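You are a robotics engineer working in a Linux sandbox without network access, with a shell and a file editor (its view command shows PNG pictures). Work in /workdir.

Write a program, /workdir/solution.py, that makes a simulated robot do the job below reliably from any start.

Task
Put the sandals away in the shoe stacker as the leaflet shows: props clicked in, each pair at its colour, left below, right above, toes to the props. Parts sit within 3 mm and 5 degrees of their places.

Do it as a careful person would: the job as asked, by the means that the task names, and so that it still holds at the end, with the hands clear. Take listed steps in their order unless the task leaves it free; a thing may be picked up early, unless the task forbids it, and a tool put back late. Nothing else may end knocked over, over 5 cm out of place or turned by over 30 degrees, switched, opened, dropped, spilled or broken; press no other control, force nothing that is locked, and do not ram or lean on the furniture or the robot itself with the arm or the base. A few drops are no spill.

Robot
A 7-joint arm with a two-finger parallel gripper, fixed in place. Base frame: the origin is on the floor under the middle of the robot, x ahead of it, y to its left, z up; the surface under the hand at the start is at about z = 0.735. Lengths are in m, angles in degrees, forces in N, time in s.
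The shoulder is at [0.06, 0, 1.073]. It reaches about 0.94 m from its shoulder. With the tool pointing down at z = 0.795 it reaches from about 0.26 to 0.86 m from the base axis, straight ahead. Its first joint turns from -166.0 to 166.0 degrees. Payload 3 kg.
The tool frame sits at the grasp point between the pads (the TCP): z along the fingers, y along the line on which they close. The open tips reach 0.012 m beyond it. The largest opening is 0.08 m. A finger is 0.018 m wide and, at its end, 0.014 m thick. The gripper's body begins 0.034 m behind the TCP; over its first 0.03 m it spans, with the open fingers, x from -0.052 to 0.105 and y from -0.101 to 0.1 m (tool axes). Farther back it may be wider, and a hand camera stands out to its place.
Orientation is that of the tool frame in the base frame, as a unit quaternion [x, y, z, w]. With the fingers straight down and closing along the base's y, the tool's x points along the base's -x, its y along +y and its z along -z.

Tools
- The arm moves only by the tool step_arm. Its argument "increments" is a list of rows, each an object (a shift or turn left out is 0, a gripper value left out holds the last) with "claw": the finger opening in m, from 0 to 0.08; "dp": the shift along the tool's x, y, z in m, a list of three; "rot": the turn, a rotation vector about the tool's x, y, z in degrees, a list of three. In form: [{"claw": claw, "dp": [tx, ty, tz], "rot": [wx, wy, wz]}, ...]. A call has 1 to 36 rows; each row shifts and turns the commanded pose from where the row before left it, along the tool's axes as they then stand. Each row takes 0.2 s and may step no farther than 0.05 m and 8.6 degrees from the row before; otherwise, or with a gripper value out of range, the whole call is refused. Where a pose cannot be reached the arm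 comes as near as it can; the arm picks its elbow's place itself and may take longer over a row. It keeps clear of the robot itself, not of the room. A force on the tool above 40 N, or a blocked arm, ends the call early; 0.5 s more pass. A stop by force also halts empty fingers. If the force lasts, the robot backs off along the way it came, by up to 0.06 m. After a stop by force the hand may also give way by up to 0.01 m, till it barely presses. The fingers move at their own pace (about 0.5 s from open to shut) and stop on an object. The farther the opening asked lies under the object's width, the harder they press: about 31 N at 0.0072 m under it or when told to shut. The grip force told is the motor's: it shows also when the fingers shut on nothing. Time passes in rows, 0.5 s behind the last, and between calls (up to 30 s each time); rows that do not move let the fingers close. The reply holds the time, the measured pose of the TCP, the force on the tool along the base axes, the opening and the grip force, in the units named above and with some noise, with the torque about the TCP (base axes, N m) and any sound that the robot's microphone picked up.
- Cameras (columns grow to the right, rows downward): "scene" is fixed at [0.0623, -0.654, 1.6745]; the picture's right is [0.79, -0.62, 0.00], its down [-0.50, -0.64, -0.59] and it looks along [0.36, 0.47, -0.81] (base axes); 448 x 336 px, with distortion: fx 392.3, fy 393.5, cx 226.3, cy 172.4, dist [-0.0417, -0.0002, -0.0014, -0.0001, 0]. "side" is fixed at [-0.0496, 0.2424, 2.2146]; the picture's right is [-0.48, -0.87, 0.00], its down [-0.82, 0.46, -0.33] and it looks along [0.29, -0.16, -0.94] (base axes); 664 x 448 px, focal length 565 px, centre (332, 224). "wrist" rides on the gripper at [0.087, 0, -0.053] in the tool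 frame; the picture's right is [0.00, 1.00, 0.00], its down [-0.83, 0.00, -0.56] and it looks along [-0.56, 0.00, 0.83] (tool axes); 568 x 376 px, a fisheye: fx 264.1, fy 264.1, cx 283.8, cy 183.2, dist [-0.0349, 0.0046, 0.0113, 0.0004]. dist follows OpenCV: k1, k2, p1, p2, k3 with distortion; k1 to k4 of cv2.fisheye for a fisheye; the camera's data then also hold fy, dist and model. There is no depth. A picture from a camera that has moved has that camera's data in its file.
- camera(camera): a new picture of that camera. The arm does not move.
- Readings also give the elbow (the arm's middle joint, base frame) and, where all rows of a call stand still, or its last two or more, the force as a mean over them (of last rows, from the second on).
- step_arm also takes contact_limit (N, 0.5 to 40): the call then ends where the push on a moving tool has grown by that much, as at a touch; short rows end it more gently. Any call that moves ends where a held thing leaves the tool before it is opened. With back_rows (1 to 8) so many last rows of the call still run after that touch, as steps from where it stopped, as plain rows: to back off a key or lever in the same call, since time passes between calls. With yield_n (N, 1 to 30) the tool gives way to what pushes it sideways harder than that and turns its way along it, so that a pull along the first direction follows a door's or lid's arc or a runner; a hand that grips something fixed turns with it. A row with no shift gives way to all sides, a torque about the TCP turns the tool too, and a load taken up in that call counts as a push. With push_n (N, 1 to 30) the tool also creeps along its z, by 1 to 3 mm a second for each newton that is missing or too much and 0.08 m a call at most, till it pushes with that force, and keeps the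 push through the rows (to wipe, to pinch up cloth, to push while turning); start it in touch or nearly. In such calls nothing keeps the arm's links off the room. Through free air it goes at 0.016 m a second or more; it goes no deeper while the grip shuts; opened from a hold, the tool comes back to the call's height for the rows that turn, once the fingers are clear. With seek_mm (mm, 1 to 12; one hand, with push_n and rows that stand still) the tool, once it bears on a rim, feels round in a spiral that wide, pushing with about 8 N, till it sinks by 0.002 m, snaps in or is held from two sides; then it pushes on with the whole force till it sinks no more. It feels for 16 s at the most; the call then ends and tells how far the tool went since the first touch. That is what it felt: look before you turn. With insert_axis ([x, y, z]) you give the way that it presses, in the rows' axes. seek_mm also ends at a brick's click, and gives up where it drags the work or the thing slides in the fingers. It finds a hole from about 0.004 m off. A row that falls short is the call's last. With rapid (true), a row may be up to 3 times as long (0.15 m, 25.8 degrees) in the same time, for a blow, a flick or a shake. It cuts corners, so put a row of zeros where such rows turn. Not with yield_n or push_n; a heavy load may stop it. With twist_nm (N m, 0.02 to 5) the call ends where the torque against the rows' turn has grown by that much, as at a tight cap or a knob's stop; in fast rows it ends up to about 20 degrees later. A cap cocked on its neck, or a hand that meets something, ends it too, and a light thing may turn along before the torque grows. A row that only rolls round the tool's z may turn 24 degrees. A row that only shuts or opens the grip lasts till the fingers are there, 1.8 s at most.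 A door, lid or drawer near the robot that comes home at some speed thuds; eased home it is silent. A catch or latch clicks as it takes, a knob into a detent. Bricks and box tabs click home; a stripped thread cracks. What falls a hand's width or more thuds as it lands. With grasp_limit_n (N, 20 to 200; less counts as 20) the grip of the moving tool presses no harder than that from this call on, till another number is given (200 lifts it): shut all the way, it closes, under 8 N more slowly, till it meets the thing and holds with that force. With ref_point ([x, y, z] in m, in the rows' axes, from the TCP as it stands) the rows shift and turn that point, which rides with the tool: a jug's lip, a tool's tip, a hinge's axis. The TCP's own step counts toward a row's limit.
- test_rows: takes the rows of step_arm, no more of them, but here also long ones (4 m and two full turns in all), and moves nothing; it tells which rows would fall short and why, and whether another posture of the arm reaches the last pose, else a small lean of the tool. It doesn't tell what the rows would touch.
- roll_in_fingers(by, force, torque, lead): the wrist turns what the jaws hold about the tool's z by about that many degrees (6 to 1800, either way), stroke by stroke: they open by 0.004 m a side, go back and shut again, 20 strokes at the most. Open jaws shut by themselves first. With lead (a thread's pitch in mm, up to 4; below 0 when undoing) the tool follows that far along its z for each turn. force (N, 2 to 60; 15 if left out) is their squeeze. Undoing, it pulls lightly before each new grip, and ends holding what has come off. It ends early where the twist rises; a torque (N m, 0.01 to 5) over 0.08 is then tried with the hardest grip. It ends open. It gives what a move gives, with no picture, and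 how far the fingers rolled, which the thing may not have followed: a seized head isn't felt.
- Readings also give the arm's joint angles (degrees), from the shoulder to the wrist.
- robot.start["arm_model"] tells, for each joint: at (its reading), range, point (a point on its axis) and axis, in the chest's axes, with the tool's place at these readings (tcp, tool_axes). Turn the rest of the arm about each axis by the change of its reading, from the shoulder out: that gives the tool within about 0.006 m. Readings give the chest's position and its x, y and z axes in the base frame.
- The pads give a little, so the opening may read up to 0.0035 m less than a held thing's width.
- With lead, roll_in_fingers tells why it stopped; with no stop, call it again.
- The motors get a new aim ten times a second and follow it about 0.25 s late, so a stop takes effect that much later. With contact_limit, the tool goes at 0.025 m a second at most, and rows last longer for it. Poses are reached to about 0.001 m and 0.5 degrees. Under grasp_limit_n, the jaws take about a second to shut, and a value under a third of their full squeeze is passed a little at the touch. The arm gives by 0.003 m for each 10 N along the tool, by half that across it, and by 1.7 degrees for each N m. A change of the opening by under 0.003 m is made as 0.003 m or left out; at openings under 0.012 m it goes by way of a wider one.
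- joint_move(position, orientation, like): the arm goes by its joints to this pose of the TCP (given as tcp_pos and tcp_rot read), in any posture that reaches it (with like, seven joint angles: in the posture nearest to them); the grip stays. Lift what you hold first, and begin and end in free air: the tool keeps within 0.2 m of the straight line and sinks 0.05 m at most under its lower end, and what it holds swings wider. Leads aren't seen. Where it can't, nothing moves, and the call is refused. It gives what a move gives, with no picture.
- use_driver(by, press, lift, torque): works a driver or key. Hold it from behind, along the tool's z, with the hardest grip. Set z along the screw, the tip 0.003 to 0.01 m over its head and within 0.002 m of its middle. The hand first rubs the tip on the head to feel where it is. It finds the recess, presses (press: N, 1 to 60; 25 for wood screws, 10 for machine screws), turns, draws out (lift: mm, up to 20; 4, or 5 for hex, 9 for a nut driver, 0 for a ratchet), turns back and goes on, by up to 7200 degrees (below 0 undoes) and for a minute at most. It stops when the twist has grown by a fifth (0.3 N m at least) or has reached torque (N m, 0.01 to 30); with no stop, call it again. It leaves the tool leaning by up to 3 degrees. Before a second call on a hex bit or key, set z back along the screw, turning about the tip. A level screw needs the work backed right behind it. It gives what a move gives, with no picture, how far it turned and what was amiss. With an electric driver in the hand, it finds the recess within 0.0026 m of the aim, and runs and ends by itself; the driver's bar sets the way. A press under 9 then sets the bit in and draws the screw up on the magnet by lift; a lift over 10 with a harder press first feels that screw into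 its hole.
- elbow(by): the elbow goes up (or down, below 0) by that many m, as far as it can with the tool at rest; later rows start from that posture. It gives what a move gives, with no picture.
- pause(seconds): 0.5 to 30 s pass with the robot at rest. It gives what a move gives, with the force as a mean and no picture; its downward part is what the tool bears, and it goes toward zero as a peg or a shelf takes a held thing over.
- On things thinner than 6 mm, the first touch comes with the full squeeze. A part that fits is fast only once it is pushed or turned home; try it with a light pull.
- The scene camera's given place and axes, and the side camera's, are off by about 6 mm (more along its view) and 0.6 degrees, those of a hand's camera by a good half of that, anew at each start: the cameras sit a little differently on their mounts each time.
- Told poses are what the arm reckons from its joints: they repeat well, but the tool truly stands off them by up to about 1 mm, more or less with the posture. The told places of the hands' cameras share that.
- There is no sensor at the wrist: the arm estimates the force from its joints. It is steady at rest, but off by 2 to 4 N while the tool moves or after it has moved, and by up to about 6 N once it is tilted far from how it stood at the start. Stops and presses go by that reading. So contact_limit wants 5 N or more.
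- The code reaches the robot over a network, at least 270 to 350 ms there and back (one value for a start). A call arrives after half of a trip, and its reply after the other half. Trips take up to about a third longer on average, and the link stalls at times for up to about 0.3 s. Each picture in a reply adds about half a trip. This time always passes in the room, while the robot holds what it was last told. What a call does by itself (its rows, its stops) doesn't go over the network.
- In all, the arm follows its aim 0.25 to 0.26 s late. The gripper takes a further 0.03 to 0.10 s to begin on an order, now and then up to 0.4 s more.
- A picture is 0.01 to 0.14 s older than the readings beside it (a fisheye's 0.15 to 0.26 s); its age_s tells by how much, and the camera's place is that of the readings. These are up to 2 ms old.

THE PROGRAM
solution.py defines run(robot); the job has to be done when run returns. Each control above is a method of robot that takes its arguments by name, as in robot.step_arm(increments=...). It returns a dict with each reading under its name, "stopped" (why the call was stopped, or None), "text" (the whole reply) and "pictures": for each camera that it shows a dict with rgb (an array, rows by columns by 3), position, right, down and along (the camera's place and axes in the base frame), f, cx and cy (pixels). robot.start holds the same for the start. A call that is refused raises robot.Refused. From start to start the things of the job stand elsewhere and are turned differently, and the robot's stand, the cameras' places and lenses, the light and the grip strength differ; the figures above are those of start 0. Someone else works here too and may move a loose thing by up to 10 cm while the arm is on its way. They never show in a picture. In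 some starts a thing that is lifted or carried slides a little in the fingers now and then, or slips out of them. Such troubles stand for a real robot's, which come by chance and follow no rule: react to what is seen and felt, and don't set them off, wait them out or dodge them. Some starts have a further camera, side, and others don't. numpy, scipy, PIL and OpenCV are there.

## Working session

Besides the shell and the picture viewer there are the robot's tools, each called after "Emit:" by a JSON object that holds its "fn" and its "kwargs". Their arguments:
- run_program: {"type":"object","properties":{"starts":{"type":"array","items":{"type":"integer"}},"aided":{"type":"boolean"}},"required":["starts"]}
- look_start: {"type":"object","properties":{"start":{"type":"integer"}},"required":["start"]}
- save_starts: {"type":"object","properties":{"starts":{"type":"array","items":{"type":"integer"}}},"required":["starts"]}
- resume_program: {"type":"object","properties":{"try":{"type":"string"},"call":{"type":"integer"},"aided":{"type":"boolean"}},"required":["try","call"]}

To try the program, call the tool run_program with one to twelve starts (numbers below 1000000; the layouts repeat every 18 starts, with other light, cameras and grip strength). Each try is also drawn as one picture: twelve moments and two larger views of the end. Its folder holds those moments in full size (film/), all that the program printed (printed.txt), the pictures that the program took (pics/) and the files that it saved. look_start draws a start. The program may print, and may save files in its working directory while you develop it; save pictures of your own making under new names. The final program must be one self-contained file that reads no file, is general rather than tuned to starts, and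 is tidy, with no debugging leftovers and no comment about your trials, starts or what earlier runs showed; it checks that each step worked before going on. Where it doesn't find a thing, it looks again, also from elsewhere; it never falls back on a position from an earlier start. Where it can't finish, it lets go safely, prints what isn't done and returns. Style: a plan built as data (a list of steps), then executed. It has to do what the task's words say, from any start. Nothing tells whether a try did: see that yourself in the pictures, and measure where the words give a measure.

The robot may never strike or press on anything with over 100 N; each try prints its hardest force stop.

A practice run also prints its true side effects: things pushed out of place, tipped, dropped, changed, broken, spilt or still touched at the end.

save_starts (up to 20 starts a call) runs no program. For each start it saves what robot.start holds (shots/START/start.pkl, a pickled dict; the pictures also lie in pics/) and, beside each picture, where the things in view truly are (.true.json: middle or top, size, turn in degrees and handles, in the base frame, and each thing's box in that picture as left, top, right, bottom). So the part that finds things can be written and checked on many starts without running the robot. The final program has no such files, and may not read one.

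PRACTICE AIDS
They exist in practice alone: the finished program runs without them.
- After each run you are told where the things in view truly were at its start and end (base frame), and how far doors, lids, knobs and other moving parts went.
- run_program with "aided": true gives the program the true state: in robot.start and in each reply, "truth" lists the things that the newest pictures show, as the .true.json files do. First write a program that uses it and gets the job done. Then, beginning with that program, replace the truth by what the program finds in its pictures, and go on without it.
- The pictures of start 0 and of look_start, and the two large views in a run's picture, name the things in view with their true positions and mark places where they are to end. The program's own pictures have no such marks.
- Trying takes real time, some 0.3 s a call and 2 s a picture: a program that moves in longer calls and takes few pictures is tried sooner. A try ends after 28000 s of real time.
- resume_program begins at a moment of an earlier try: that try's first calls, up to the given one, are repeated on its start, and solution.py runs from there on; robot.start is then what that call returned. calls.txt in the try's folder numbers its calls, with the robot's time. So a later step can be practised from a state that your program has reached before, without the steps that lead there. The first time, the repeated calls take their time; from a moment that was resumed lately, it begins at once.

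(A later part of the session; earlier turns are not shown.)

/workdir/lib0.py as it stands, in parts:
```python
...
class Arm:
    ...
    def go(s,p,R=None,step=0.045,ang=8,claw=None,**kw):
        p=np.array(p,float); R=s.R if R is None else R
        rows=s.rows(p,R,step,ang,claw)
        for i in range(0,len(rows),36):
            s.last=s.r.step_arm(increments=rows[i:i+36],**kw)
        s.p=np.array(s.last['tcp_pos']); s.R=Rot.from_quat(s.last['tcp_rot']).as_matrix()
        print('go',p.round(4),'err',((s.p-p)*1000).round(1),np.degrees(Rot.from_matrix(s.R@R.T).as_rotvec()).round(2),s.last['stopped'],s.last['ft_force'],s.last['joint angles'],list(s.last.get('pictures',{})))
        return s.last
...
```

View /workdir/v/a.png

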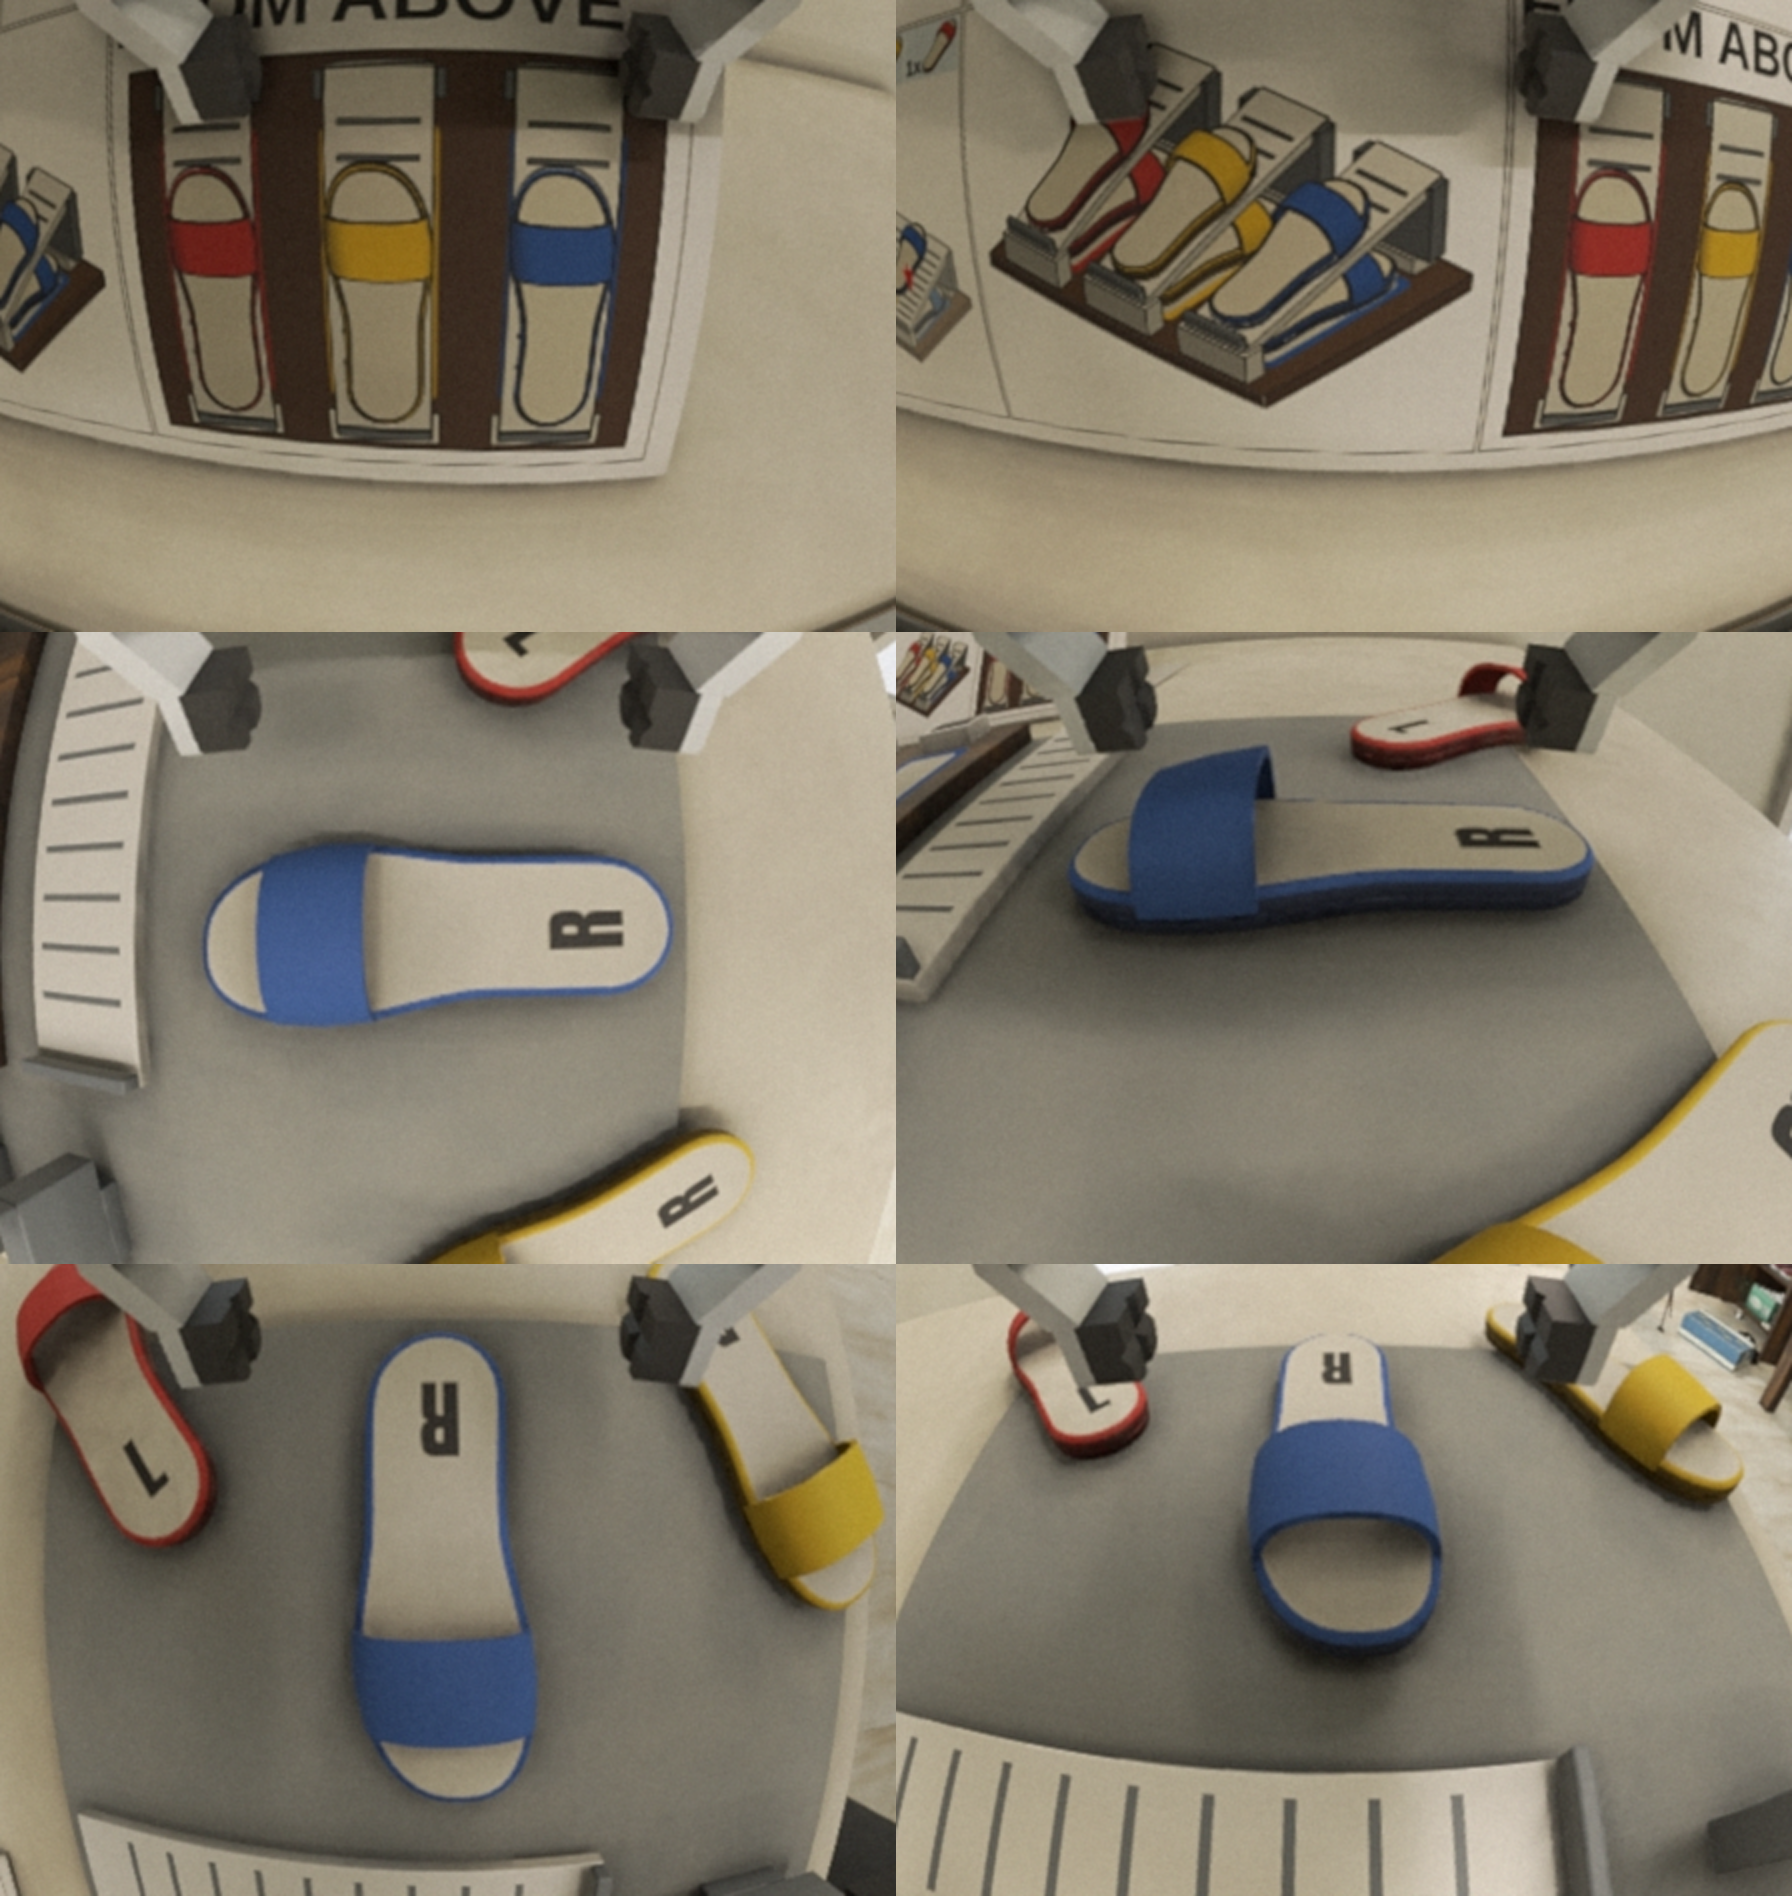

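```bash
cd /workdir; cat > geo.py <<'E'
import numpy as np, cv2, pickle
from scipy.spatial.transform import Rotation as Rot
from scipy.optimize import least_squares
from scipy.ndimage import map_coordinates
class V:
    cal=np.zeros(6)
    def __init__(s,p):
        s.p=p; s.rgb=p['rgb']; s.R0=np.array([p['right'],p['down'],p['along']]).T
        u,_,vt=np.linalg.svd(s.R0); s.R0=u@vt; s.c0=np.array(p['position'],float); s.d=np.zeros(6)
        s.im=cv2.GaussianBlur(s.rgb.astype(np.float32),(0,0),0.6)
    def pose(s,cal=None):
        cal=(V.cal if cal is None else cal)+s.d
        return s.R0@Rot.from_rotvec(cal[3:]).as_matrix(), s.c0+s.R0@cal[:3]
    def proj(s,P,cal=None):
        R,c=s.pose(cal); q=(np.asarray(P)-c)@R
        r=np.hypot(q[...,0],q[...,1])+1e-12; t=np.arctan2(r,q[...,2]); k=s.p['dist']; t2=t*t
        td=t*(1+t2*(k[0]+t2*(k[1]+t2*(k[2]+t2*k[3]))))
        return np.stack([s.p['cx']+s.p['f']*td*q[...,0]/r, s.p['cy']+s.p['fy']*td*q[...,1]/r],-1)
    def ray(s,uv):
        R,c=s.pose(); uv=np.asarray(uv,float)
        x=(uv[...,0]-s.p['cx'])/s.p['f']; y=(uv[...,1]-s.p['cy'])/s.p['fy']; td=np.hypot(x,y)+1e-12; t=td.copy(); k=s.p['dist']
        for _ in range(8):
            t2=t*t; t=td/(1+t2*(k[0]+t2*(k[1]+t2*(k[2]+t2*k[3]))))
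        return c,np.stack([np.sin(t)*x/td,np.sin(t)*y/td,np.cos(t)],-1)@R.T
    def plane(s,o,a,b,ra,rb,res):
        A,B=np.meshgrid(np.arange(ra[0],ra[1],res),np.arange(rb[1],rb[0],-res))
        uv=s.proj(np.array(o)+A[...,None]*np.array(a)+B[...,None]*np.array(b)).astype(np.float32)
        return cv2.remap(s.rgb[...,::-1].copy(),uv[...,0],uv[...,1],cv2.INTER_CUBIC)
def grid(im,ra,rb,res,step=0.01):
    im=im.copy()
    for a in np.arange(np.ceil(ra[0]/step-1e-6),ra[1]/step)*step:
        x=int(round((a-ra[0])/res)); im[::4,min(x,im.shape[1]-1)]=(0,255,0); cv2.putText(im,'%d'%round(a*1000),(x+1,10),0,0.35,(0,255,255))
    for b in np.arange(np.ceil(rb[0]/step-1e-6),rb[1]/step)*step:
        y=int(round((rb[1]-b)/res)); im[min(y,im.shape[0]-1),::4]=(0,255,0); cv2.putText(im,'%d'%round(b*1000),(0,y-1),0,0.35,(0,255,255))
    return im
def load(run): 
    S=pickle.load(open(f'runs/{run}/shots.pkl','rb')); return [V(s['pictures']['wrist']) for s in S],S
def rrect(cx,cy,hx,hy,r,step=0.004):
    P=[];N=[]
    for sx in (-1,1):
        for y in np.arange(-hy+r,hy-r+1e-9,step): P.append([cx+sx*hx,cy+y]);N.append([sx,0])
        for x in np.arange(-hx+r,hx-r+1e-9,step): P.append([cx+x,cy+sx*hy]);N.append([0,sx])
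    return np.array(P),np.array(N,float)
def search(v,P,T,rng,fn=None,cal=None):
    "strongest colour edge across projected tangent"
    uv=v.proj(P,cal); t=v.proj(P+1e-4*T,cal)-uv; t/=np.linalg.norm(t,axis=1)[:,None]+1e-12; n=np.c_[-t[:,1],t[:,0]]
    s=np.arange(-rng-1,rng+1.01,0.25); xy=uv[:,None]+s[None,:,None]*n[:,None]
    pr=sum(cv2.remap(v.im,(xy[...,0]+k*t[:,None,0]).astype(np.float32),(xy[...,1]+k*t[:,None,1]).astype(np.float32),cv2.INTER_CUBIC) for k in(-1,0,1))/3
    g=np.linalg.norm(pr[:,4:]-pr[:,:-4],axis=2); ss=s[2:-2]
    i=np.clip(g.argmax(1),2,g.shape[1]-3); a,b,c=[g[np.arange(len(i)),i+k] for k in(-2,0,2)]
    off=ss[i]+0.5*np.clip(0.5*(a-c)/(a-2*b+c-1e-9),-1,1)
    ok=(b>6)&(abs(off)<rng)&(uv[:,0]>5)&(uv[:,0]<562)&(uv[:,1]>5)&(uv[:,1]<300)
    return uv+off[:,None]*n,n,ok
E
python3 -c "
from geo import *
A,_=load('002_start0');B,_=load('003_start0')
ra=(-0.13,0.13);rb=(-0.17,0.17);res=0.0004
ims=[grid(v.plane([0.497,-0.008,0.755],[1,0,0],[0,1,0],ra,rb,res),ra,rb,res,0.02) for v in (B[1],B[3])]
cv2.imwrite('v/a.png',np.hstack(ims))
"
```

```text
(no output)
```

View /workdir/v/a.png

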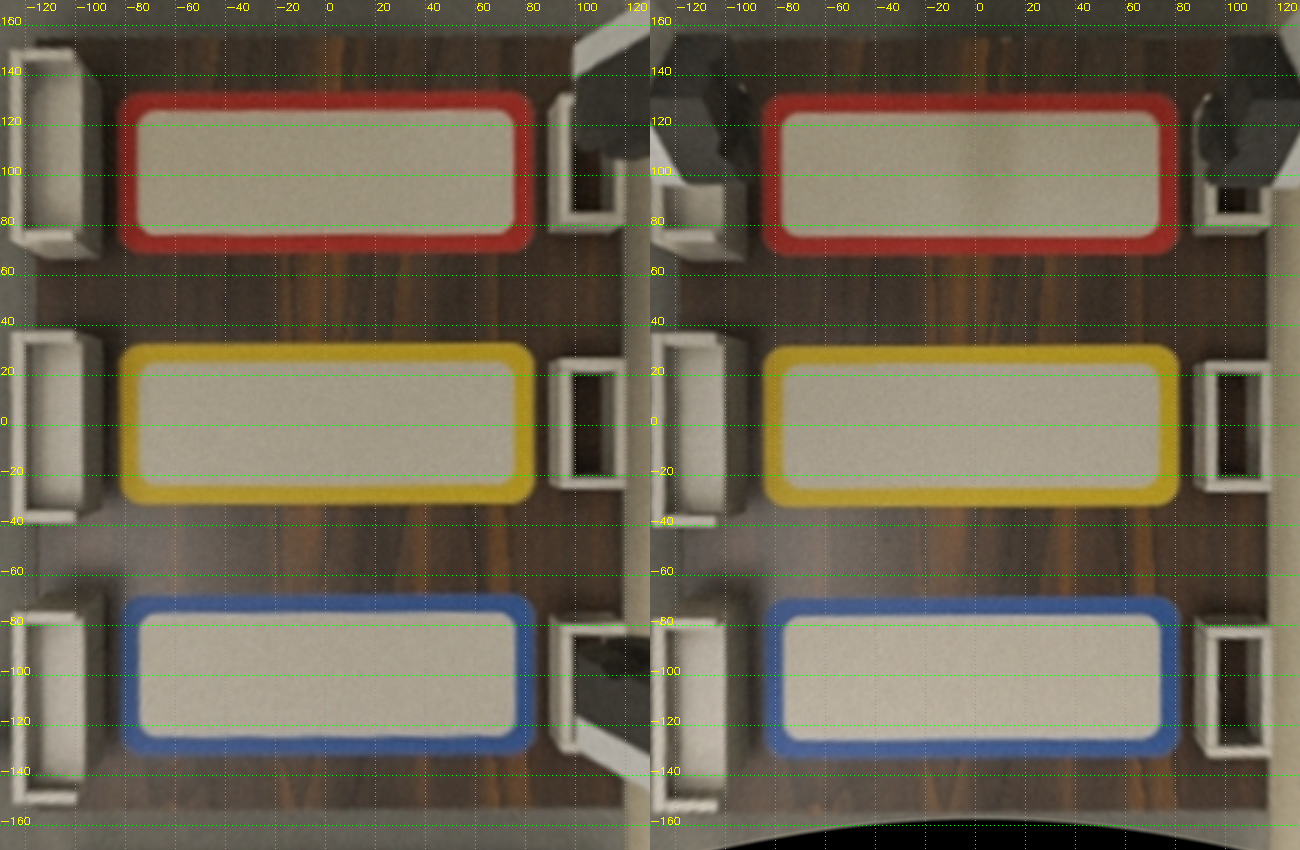

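```bash
cd /workdir; cat > cal0.py <<'E'
from geo import *
np.set_printoptions(precision=2,suppress=True,linewidth=150)
A,_=load('002_start0');B,_=load('003_start0')
views=A[6:13]+B[:9]
def model(x):
    P=[];T=[]
    for cy in (-0.1,0,0.1):
        for h,d in (((0.082,0.032),x[4:6]),((0.075,0.025),x[6:8])):
            p,n=rrect(0,cy,h[0],h[1],0.012)
            p=p+n*d+np.array([0,cy*x[8]])
            P.append(np.c_[p,0*p[:,0]]);T.append(np.c_[-n[:,1],n[:,0],0*p[:,0]])
    R=Rot.from_rotvec([0,0,x[3]]).as_matrix()
    return np.vstack(P)@R.T+x[:3],np.vstack(T)@R.T
x=np.r_[0.497,-0.008,0.755,0,0,0,0,0,0,np.zeros(6)]
for rng in (4,3,2,2):
    P,T=model(x); M=[search(v,P,T,rng,cal=x[9:]) for v in views]
    def res(x):
        P,_=model(x)
        return np.concatenate([((v.proj(P,x[9:])-q)*n).sum(1)[ok] for v,(q,n,ok) in zip(views,M)]+[[x[8]*1e5]])
    r=least_squares(res,x,loss='soft_l1',f_scale=0.3,x_scale=1e-3); x=r.x
    print(x[:3]*1000,np.degrees(x[3]),x[4:8]*1000,x[8],x[9:12]*1000,np.degrees(x[12:]),np.median(abs(r.fun)))
V.cal=x[9:]; np.save('cal0.npy',x)
P,T=model(x); D=[]
for v in views:
    d=np.zeros(6)
    for rng in (2,1.5):
        q,n,ok=search(v,P,T,rng,cal=V.cal+d)
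        r=least_squares(lambda d:((v.proj(P,V.cal+d)-q)*n).sum(1)[ok],d,loss='cauchy',f_scale=0.2,x_scale=1e-3); d=r.x
    R,c=v.pose(); R2,c2=v.pose(V.cal+d); D.append(d)
    tcp=np.array([0,0.0425,0.0928])
    print((c2-c)*1000,np.degrees(R@d[3:]),'at tcp',(c2+R2@tcp-c-R@tcp)*1000,np.median(abs(r.fun)).round(2),ok.sum())
np.save('d0.npy',D)
E
python3 cal0.py
```

```text
[496.87  -8.79 757.37] 0.003906499392208244 [ 0.51 -0.03  0.06 -0.24] -3.3060718829335095e-07 [-1.22 -1.01 -1.21] [-0.08 -0.1   0.15] 0.19191556765681606
[496.91  -8.84 757.55] 0.012019593644554296 [ 0.64  0.02  0.02 -0.24] -3.663180257601063e-07 [-1.22 -0.81 -1.21] [-0.03 -0.12  0.14] 0.1687748660390993
[496.93  -8.83 757.53] 0.01286456807560375 [ 0.67  0.03  0.02 -0.24] -4.92388360940316e-07 [-1.2  -0.82 -1.2 ] [-0.03 -0.13  0.14] 0.17205866805714717
[496.93  -8.83 757.53] 0.012250488731382861 [ 0.68  0.03  0.02 -0.24] -4.921817043293344e-07 [-1.2  -0.82 -1.2 ] [-0.04 -0.13  0.14] 0.1734814424789332
[-0.07 -0.01 -0.05] [-0.03  0.01  0.05] at tcp [-0.08  0.04 -0.07] 0.07 324
[ 0.06  0.08 -0.01] [0.02 0.05 0.01] at tcp [-0.02  0.13 -0.05] 0.11 503
[ 0.38 -0.11  0.03] [ 0.01  0.06 -0.03] at tcp [ 0.28 -0.12 -0.02] 0.11 313
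[ 1.23 -0.66  0.09] [ 0.35  0.55 -0.01] at tcp [ 0.37 -0.12 -0.39] 0.12 214
[ 0.59 -0.19 -0.43] [ 0.02 -0.07  0.04] at tcp [ 0.66 -0.11 -0.31] 0.09 410
[ 0.32 -0.34 -0.34] [0.07 0.05 0.1 ] at tcp [ 0.12 -0.27 -0.24] 0.12 427
[ 0.52  0.17 -0.36] [0.05 0.07 0.02] at tcp [ 0.42  0.21 -0.28] 0.14 428
[-0.04 -0.22 -0.2 ] [0.05 0.04 0.01] at tcp [-0.09 -0.15 -0.26] 0.1 516
[0.17 0.23 0.28] [-0.01  0.   -0.04] at tcp [0.16 0.19 0.28] 0.12 516
[ 0.38 -0.1   0.22] [-0.03  0.    0.05] at tcp [ 0.31 -0.12  0.18] 0.12 515
[-0.07  0.52 -0.02] [-0.1   0.   -0.03] at tcp [-0.05  0.37 -0.11] 0.1 516
[-1.08  0.2   0.1 ] [-0.05 -0.13  0.07] at tcp [-0.84  0.14  0.17] 0.16 516
[-0.34 -0.28  0.16] [ 0.07 -0.1  -0.03] at tcp [-0.21 -0.17  0.09] 0.13 445
[ 0.6  -0.18  0.39] [-0.05  0.08  0.11] at tcp [ 0.41 -0.11  0.24] 0.09 511
[ 0.07 -0.18  0.15] [ 0.04  0.01 -0.04] at tcp [ 0.02 -0.18  0.1 ] 0.09 516
[ 0.09 -0.23  0.25] [0.05 0.02 0.  ] at tcp [ 0.07 -0.17  0.17] 0.09 516
```

```bash
cd /workdir; cat > boxfit.py <<'E'
from geo import *
np.set_printoptions(precision=2,suppress=True,linewidth=150)
def hidden(P,c,boxes,eps=3e-4):
    d=c-P; h=np.zeros(len(P),bool)
    for lo,hi in boxes:
        t0=(np.array(lo)+eps-P)/d; t1=(np.array(hi)-eps-P)/d
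        a=np.minimum(t0,t1).max(1); b=np.maximum(t0,t1).min(1)
        h|=(b>np.maximum(a,0))&(a<1)
    return h
def segs(S,ns=None,step=0.002):
    ns=ns or [max(2,int(np.linalg.norm(np.subtract(b,a))/step)) for a,b in S]
    P=[];T=[]
    for (a,b),n in zip(S,ns):
        a=np.array(a,float);b=np.array(b,float); L=np.linalg.norm(b-a); m=min(0.3,0.0015/L)
        P.append(a+np.linspace(m,1-m,n)[:,None]*(b-a)); T.append(np.tile((b-a)/L,(n,1)))
    return np.vstack(P),np.vstack(T),ns
def rect(x0,x1,y0,y1,z): return [((x0,y0,z),(x1,y0,z)),((x1,y0,z),(x1,y1,z)),((x1,y1,z),(x0,y1,z)),((x0,y1,z),(x0,y0,z))]
def posts(x0,x1,y0,y1,z0,z1): return [((x,y,z0),(x,y,z1)) for x in(x0,x1) for y in (y0,y1)]
def fit(views,fn,x,names,rngs=(4,3,2,1.5,1.5),out='v/a.png',show=(0,1,2,3),zoom=4,half=(110,75),at=None):
    x=np.array(x,float)/1000; ns=None; x0=x.copy()
    for rng in rngs:
        S,boxes,R,o=fn(x); P,T,ns=segs(S,ns); M=[]
        for v in views:
            q,n,ok=search(v,P@R.T+o,T@R.T,rng); ok&=~hidden(P,R.T@(v.pose()[1]-o),boxes); M.append((q,n,ok))
        def res(x):
            S,_,R,o=fn(x); P=segs(S,ns)[0]@R.T+o
            return np.concatenate([((v.proj(P)-q)*n).sum(1)[ok] for v,(q,n,ok) in zip(views,M)]+[(x-x0)*30])
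        r=least_squares(res,x,loss='cauchy',f_scale=0.4,x_scale=1e-3); x=r.x
    print({k:round(float(a)*1000,1) for k,a in zip(names.split(),x)},np.median(abs(r.fun)).round(2))
    S,boxes,R,o=fn(x); P,T,_=segs(S,None,0.0012); tiles=[]
    for i in show:
        v=views[i]; uv=v.proj(P@R.T+o)[~hidden(P,R.T@(v.pose()[1]-o),boxes)]
        c=(uv.mean(0) if at is None else v.proj(R@np.array(at)+o)); o2=np.clip((c-half).astype(int),0,[568-2*half[0],376-2*half[1]])
        im=cv2.resize(v.rgb[o2[1]:o2[1]+2*half[1],o2[0]:o2[0]+2*half[0],::-1],None,fx=zoom,fy=zoom,interpolation=cv2.INTER_CUBIC)
        im=np.clip(im*1.25,0,255).astype(np.uint8)
        for a in (uv-o2+0.5)*zoom-0.5: cv2.circle(im,tuple(np.round(a).astype(int)),1,(0,255,0),-1)
        tiles.append(im[::-1,::-1])
    cv2.imwrite(out,np.vstack([np.hstack(tiles[i:i+2]) for i in range(0,len(tiles),2)]))
    return x
A,SA=load('002_start0');B,SB=load('003_start0')
X=np.load('cal0.npy'); V.cal=X[9:]
BV=A[6:13]+B[:9]
for v,d in zip(BV,np.load('d0.npy')): v.d=d
E
cat > f1.py <<'E'
from boxfit import *
def sock(x):
    u0,u1,hv,iu0,iu1,iv,z=x; S=[];Bx=[]
    for c in (-0.1,0,0.1):
        S+=rect(u0,u1,c-hv,c+hv,z)+rect(iu0,iu1,c-iv,c+iv,z)+posts(u0,u1,c-hv,c+hv,0,z)+rect(u0,u1,c-hv,c+hv,-0.0004)
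        Bx+=[((u0,c-hv,-.01),(iu0,c+hv,z)),((iu1,c-hv,-.01),(u1,c+hv,z)),((u0,c-hv,-.01),(u1,c-iv,z)),((u0,c+iv,-.01),(u1,c+hv,z))]
    return S,Bx,np.eye(3),X[:3]
fit(BV,sock,[89,114,24.5,93,110,20.5,12],'u0 u1 hv iu0 iu1 iv z',rngs=(2,2,1.5,1.5),show=(2,6),at=(0.1,0,0.01),half=(80,55),zoom=5,out='v/a.png')
def crad(x):
    u0,u1,hv,iu,iv,z,zs=x; S=[];Bx=[]
    for c in (-0.1,0,0.1):
        S+=[((u0,c-hv,z),(u0,c+hv,z)),((iu,c-iv,z),(iu,c+iv,z)),((u1,c-iv,zs),(u1,c+iv,zs)),((iu,c-iv,zs),(iu,c+iv,zs))]+posts(u0,u1,c-hv,c+hv,0,z)+rect(u0,u1,c-hv,c+hv,-0.0004)
        for s in (-1,1): S+=[((u0,c+s*hv,z),(u1,c+s*hv,z)),((iu,c+s*iv,z),(u1,c+s*iv,z)),((u1,c+s*iv,z),(u1,c+s*hv,z)),((u1,c+s*iv,z),(u1,c+s*iv,zs)),((iu,c+s*iv,zs),(u1,c+s*iv,zs))]
        Bx+=[((u0,c-hv,-.01),(u1,c+hv,zs)),((u0,c-hv,0),(iu,c+hv,z)),((u0,c-hv,0),(u1,c-iv,z)),((u0,c+iv,0),(u1,c+hv,z))]
    return S,Bx,np.eye(3),X[:3]
fit(BV,crad,[-113,-90,34.5,-109,30.5,26.5,17],'u0 u1 hv iu iv z zs',rngs=(3,2,1.5,1.5),show=(4,5),at=(-0.1,0,0.015),half=(80,55),zoom=5,out='v/b.png')
cv2.imwrite('v/a.png',np.vstack([cv2.imread('v/a.png'),cv2.imread('v/b.png')]))
E
python3 f1.py
```

```text
{'u0': 88.6, 'u1': 113.3, 'hv': 24.4, 'iu0': 92.8, 'iu1': 109.3, 'iv': 20.2, 'z': 12.3} 0.18
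{'u0': -111.5, 'u1': -89.0, 'hv': 33.9, 'iu': -107.1, 'iv': 30.1, 'z': 26.5, 'zs': 19.7} 0.25
```

View /workdir/v/a.png

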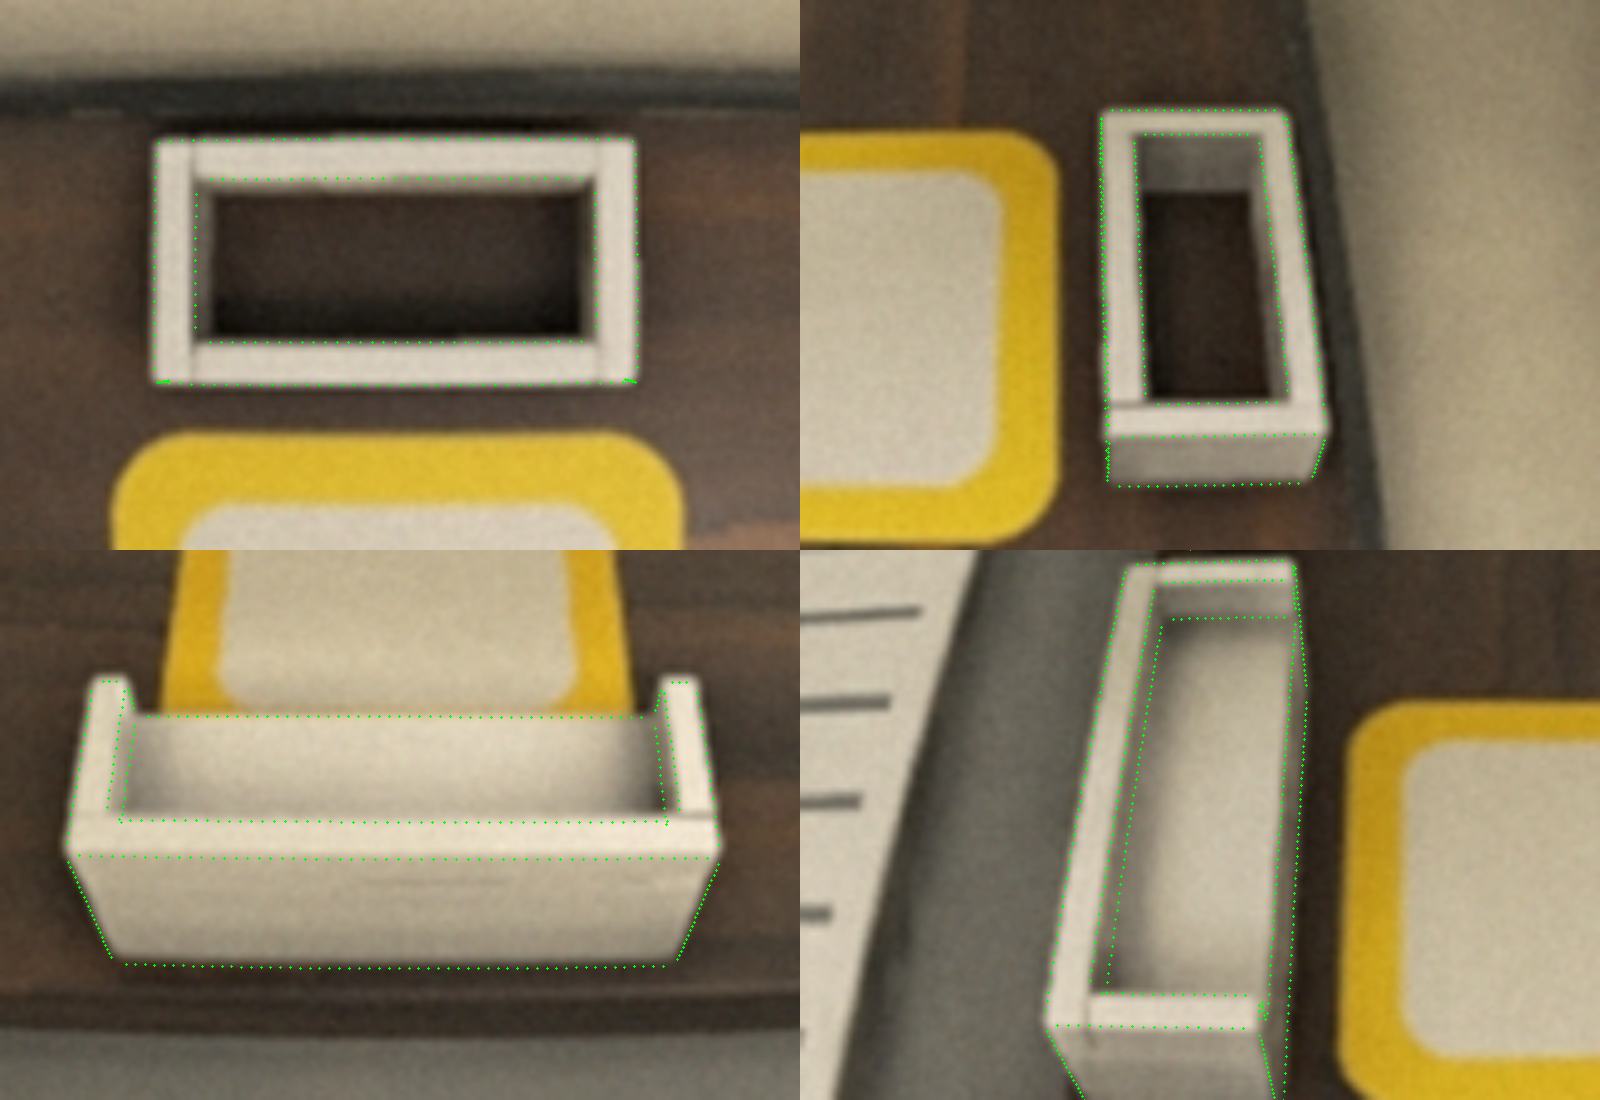

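```bash
cd /workdir; cat > f2.py <<'E'
from boxfit import *
def prop(x):
    ox,oy,oz,hw,ht,zt,zb,ze,ie,tw,tt,eh=x
    S=rect(-hw,hw,-ht,ht,zb)+posts(-hw,hw,-ht,ht,zt,zb)+rect(-hw,hw,-ht,ht,zt)+posts(-tw,tw,-tt,tt,0,zt)+rect(-tw,tw,-tt,tt,0)
    Bx=[((-hw,-ht,zt),(hw,ht,zb)),((-tw,-tt,-.01),(tw,tt,zt+.001))]
    for a,b in ((ie,hw),(-hw,-ie)):
        S+=rect(a,b,-eh,eh,ze)+posts(a,b,-eh,eh,zb,ze); Bx.append(((a,-eh,zb-.001),(b,eh,ze)))
    return S,Bx,np.eye(3),np.array([0.317+ox,0.2032+oy,0.743+oz*0.01])
fit(A[13:16],prop,[0,0,0,35,8,12,66,75,31,20,8,8],'ox oy oz hw ht zt zb ze ie tw tt eh',rngs=(4,3,2,1.5),show=(0,2),at=(0,0,0.045),half=(90,75),zoom=4,out='v/a.png')
def deck(x):
    ox,oy,hl,hw,th,l0,l1,lz,s0,sp,sw,sh=x
    S=rect(-hl,hl,-hw,hw,th)+rect(-hl,hl,-hw,hw,0)+rect(l0,l1,-hw,hw,lz)+posts(l0,l1,-hw,hw,th,lz)+rect(l0,l1,-hw,hw,th)
    for i in range(9):
        for e in (-sh,sh): S.append(((s0+i*sp+e,-sw,th),(s0+i*sp+e,sw,th)))
    Bx=[((-hl,-hw,-.01),(hl,hw,th)),((l0,-hw,0),(l1,hw,lz))]
    return S,Bx,RD,np.array([ox,oy,0.743])
RD=np.eye(3)
vs=[B[21],B[22],B[23],B[0],B[1],B[2],B[4],B[5],B[13]]
fit(vs,deck,[497,-224.8,111,29,8,-108,-103,21,-80,20,22,1.2],'ox oy hl hw th l0 l1 lz s0 sp sw sh',rngs=(3,2,1.5,1.5),show=(1,2),at=(-0.08,0,0.01),half=(90,75),zoom=4,out='v/b.png')
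RD=Rot.from_euler('z',-90,degrees=True).as_matrix()
fit([A[9],A[10],A[11],A[13],A[14],A[15],B[0],B[1],B[2],B[4]],deck,[317,31.2,111,29,8,-108,-103,21,-80,20,22,1.2],'ox oy hl hw th l0 l1 lz s0 sp sw sh',rngs=(3,2,1.5,1.5),show=(0,4),at=(-0.08,0,0.01),half=(90,75),zoom=4,out='v/c.png')
cv2.imwrite('v/a.png',np.vstack([cv2.imread('v/a.png'),cv2.imread('v/b.png')]))
E
python3 f2.py
```

```text
{'ox': 0.9, 'oy': 0.0, 'oz': 0.9, 'hw': 34.6, 'ht': 7.3, 'zt': 15.4, 'zb': 64.4, 'ze': 75.1, 'ie': 30.3, 'tw': 19.8, 'tt': 7.1, 'eh': 7.6} 0.3
{'ox': 497.5, 'oy': -224.7, 'hl': 111.1, 'hw': 28.8, 'th': 9.0, 'l0': -110.4, 'l1': -105.2, 'lz': 19.5, 's0': -79.5, 'sp': 20.1, 'sw': 8.7, 'sh': -0.0} 0.32
{'ox': 318.1, 'oy': 31.3, 'hl': 110.7, 'hw': 28.7, 'th': 9.2, 'l0': -110.8, 'l1': -105.4, 'lz': 20.0, 's0': -78.5, 'sp': 20.0, 'sw': 22.2, 'sh': 1.5} 0.19
```

View /workdir/v/a.png

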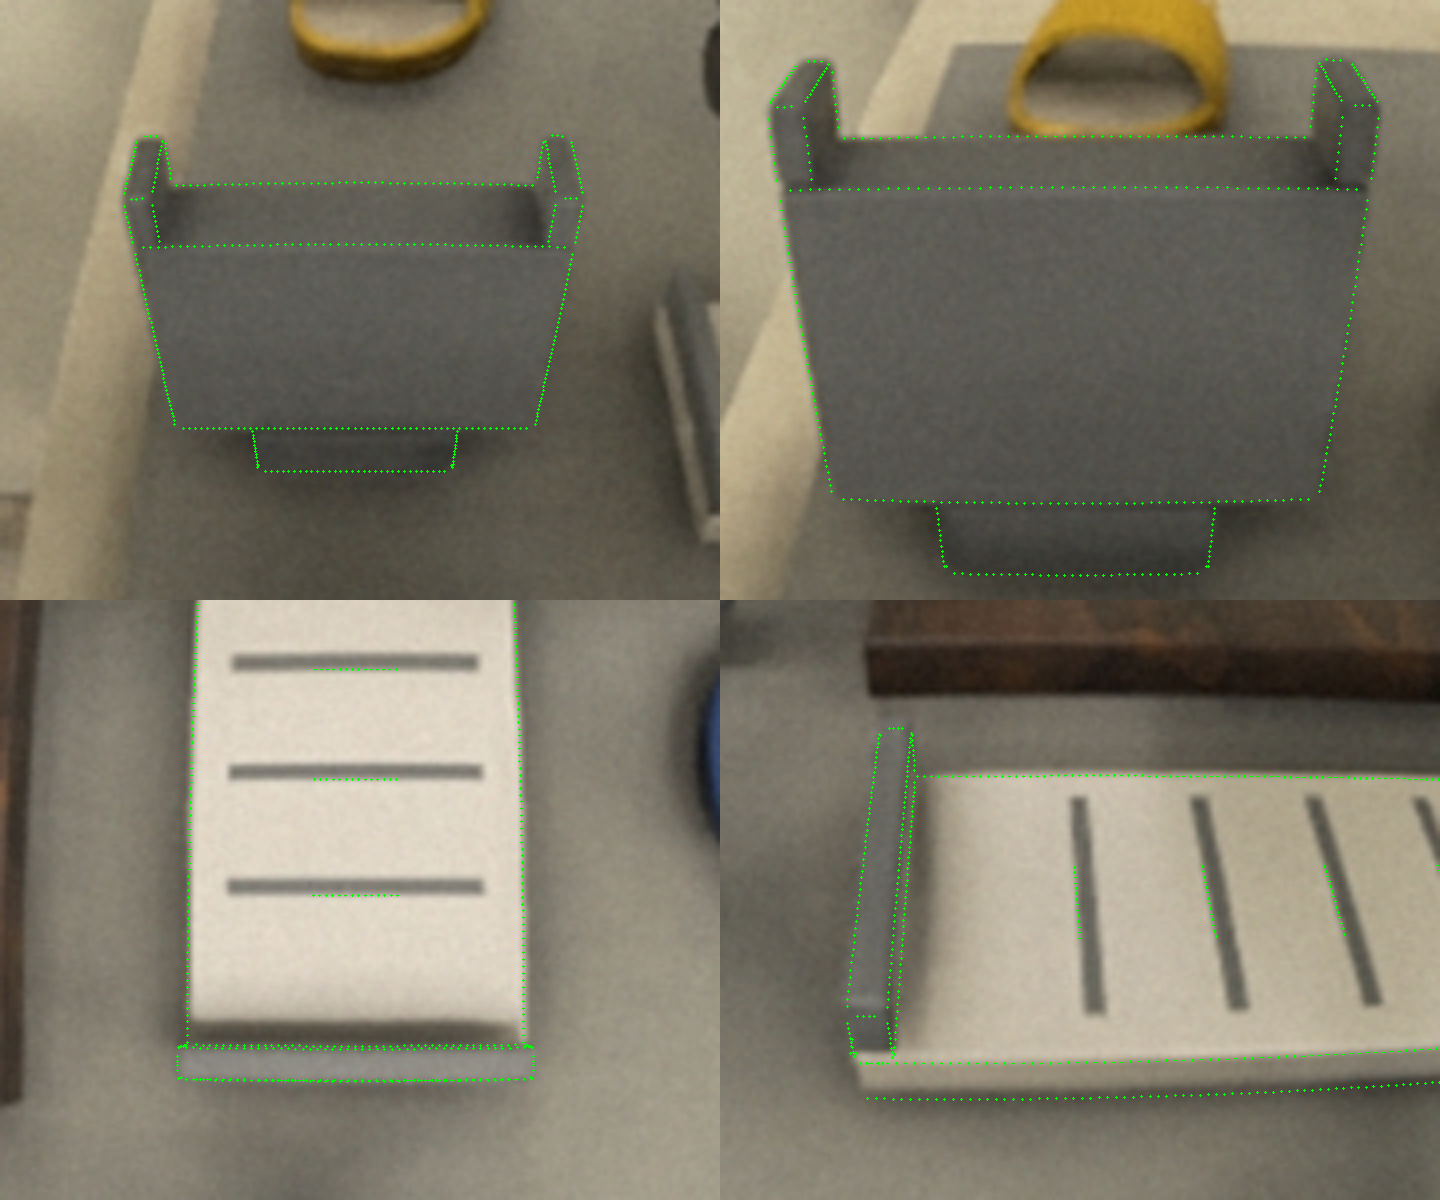

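```bash
cd /workdir; cat > f3.py <<'E'
from boxfit import *
def fr(c,yaw):
    R=Rot.from_euler('z',yaw,degrees=True).as_matrix(); return np.array(c),R
o,R=fr([0.447,-0.3665,0.743],91)
ra=(-0.09,0.09);rb=(-0.04,0.04);res=0.0002
ims=[grid(v.plane(o+[0,0,0.0135],R[:,0],R[:,1],ra,rb,res),ra,rb,res) for v in (B[13],B[16],B[14])]
rz=(-0.02,0.06)
ims.append(grid(B[15].plane(o,R[:,0],[0,0,1],ra,rz,res),ra,rz,res))
o,R=fr([0.586,-0.4395,0.743],-51)
ims+=[grid(v.plane(o+[0,0,0.0135],R[:,0],R[:,1],ra,rb,res),ra,rb,res) for v in (B[20],B[13])]
cv2.imwrite('v/a.png',np.vstack([np.hstack(ims[i:i+2]) for i in (0,2,4)]))
E
python3 f3.py
```

```text
(no output)
```

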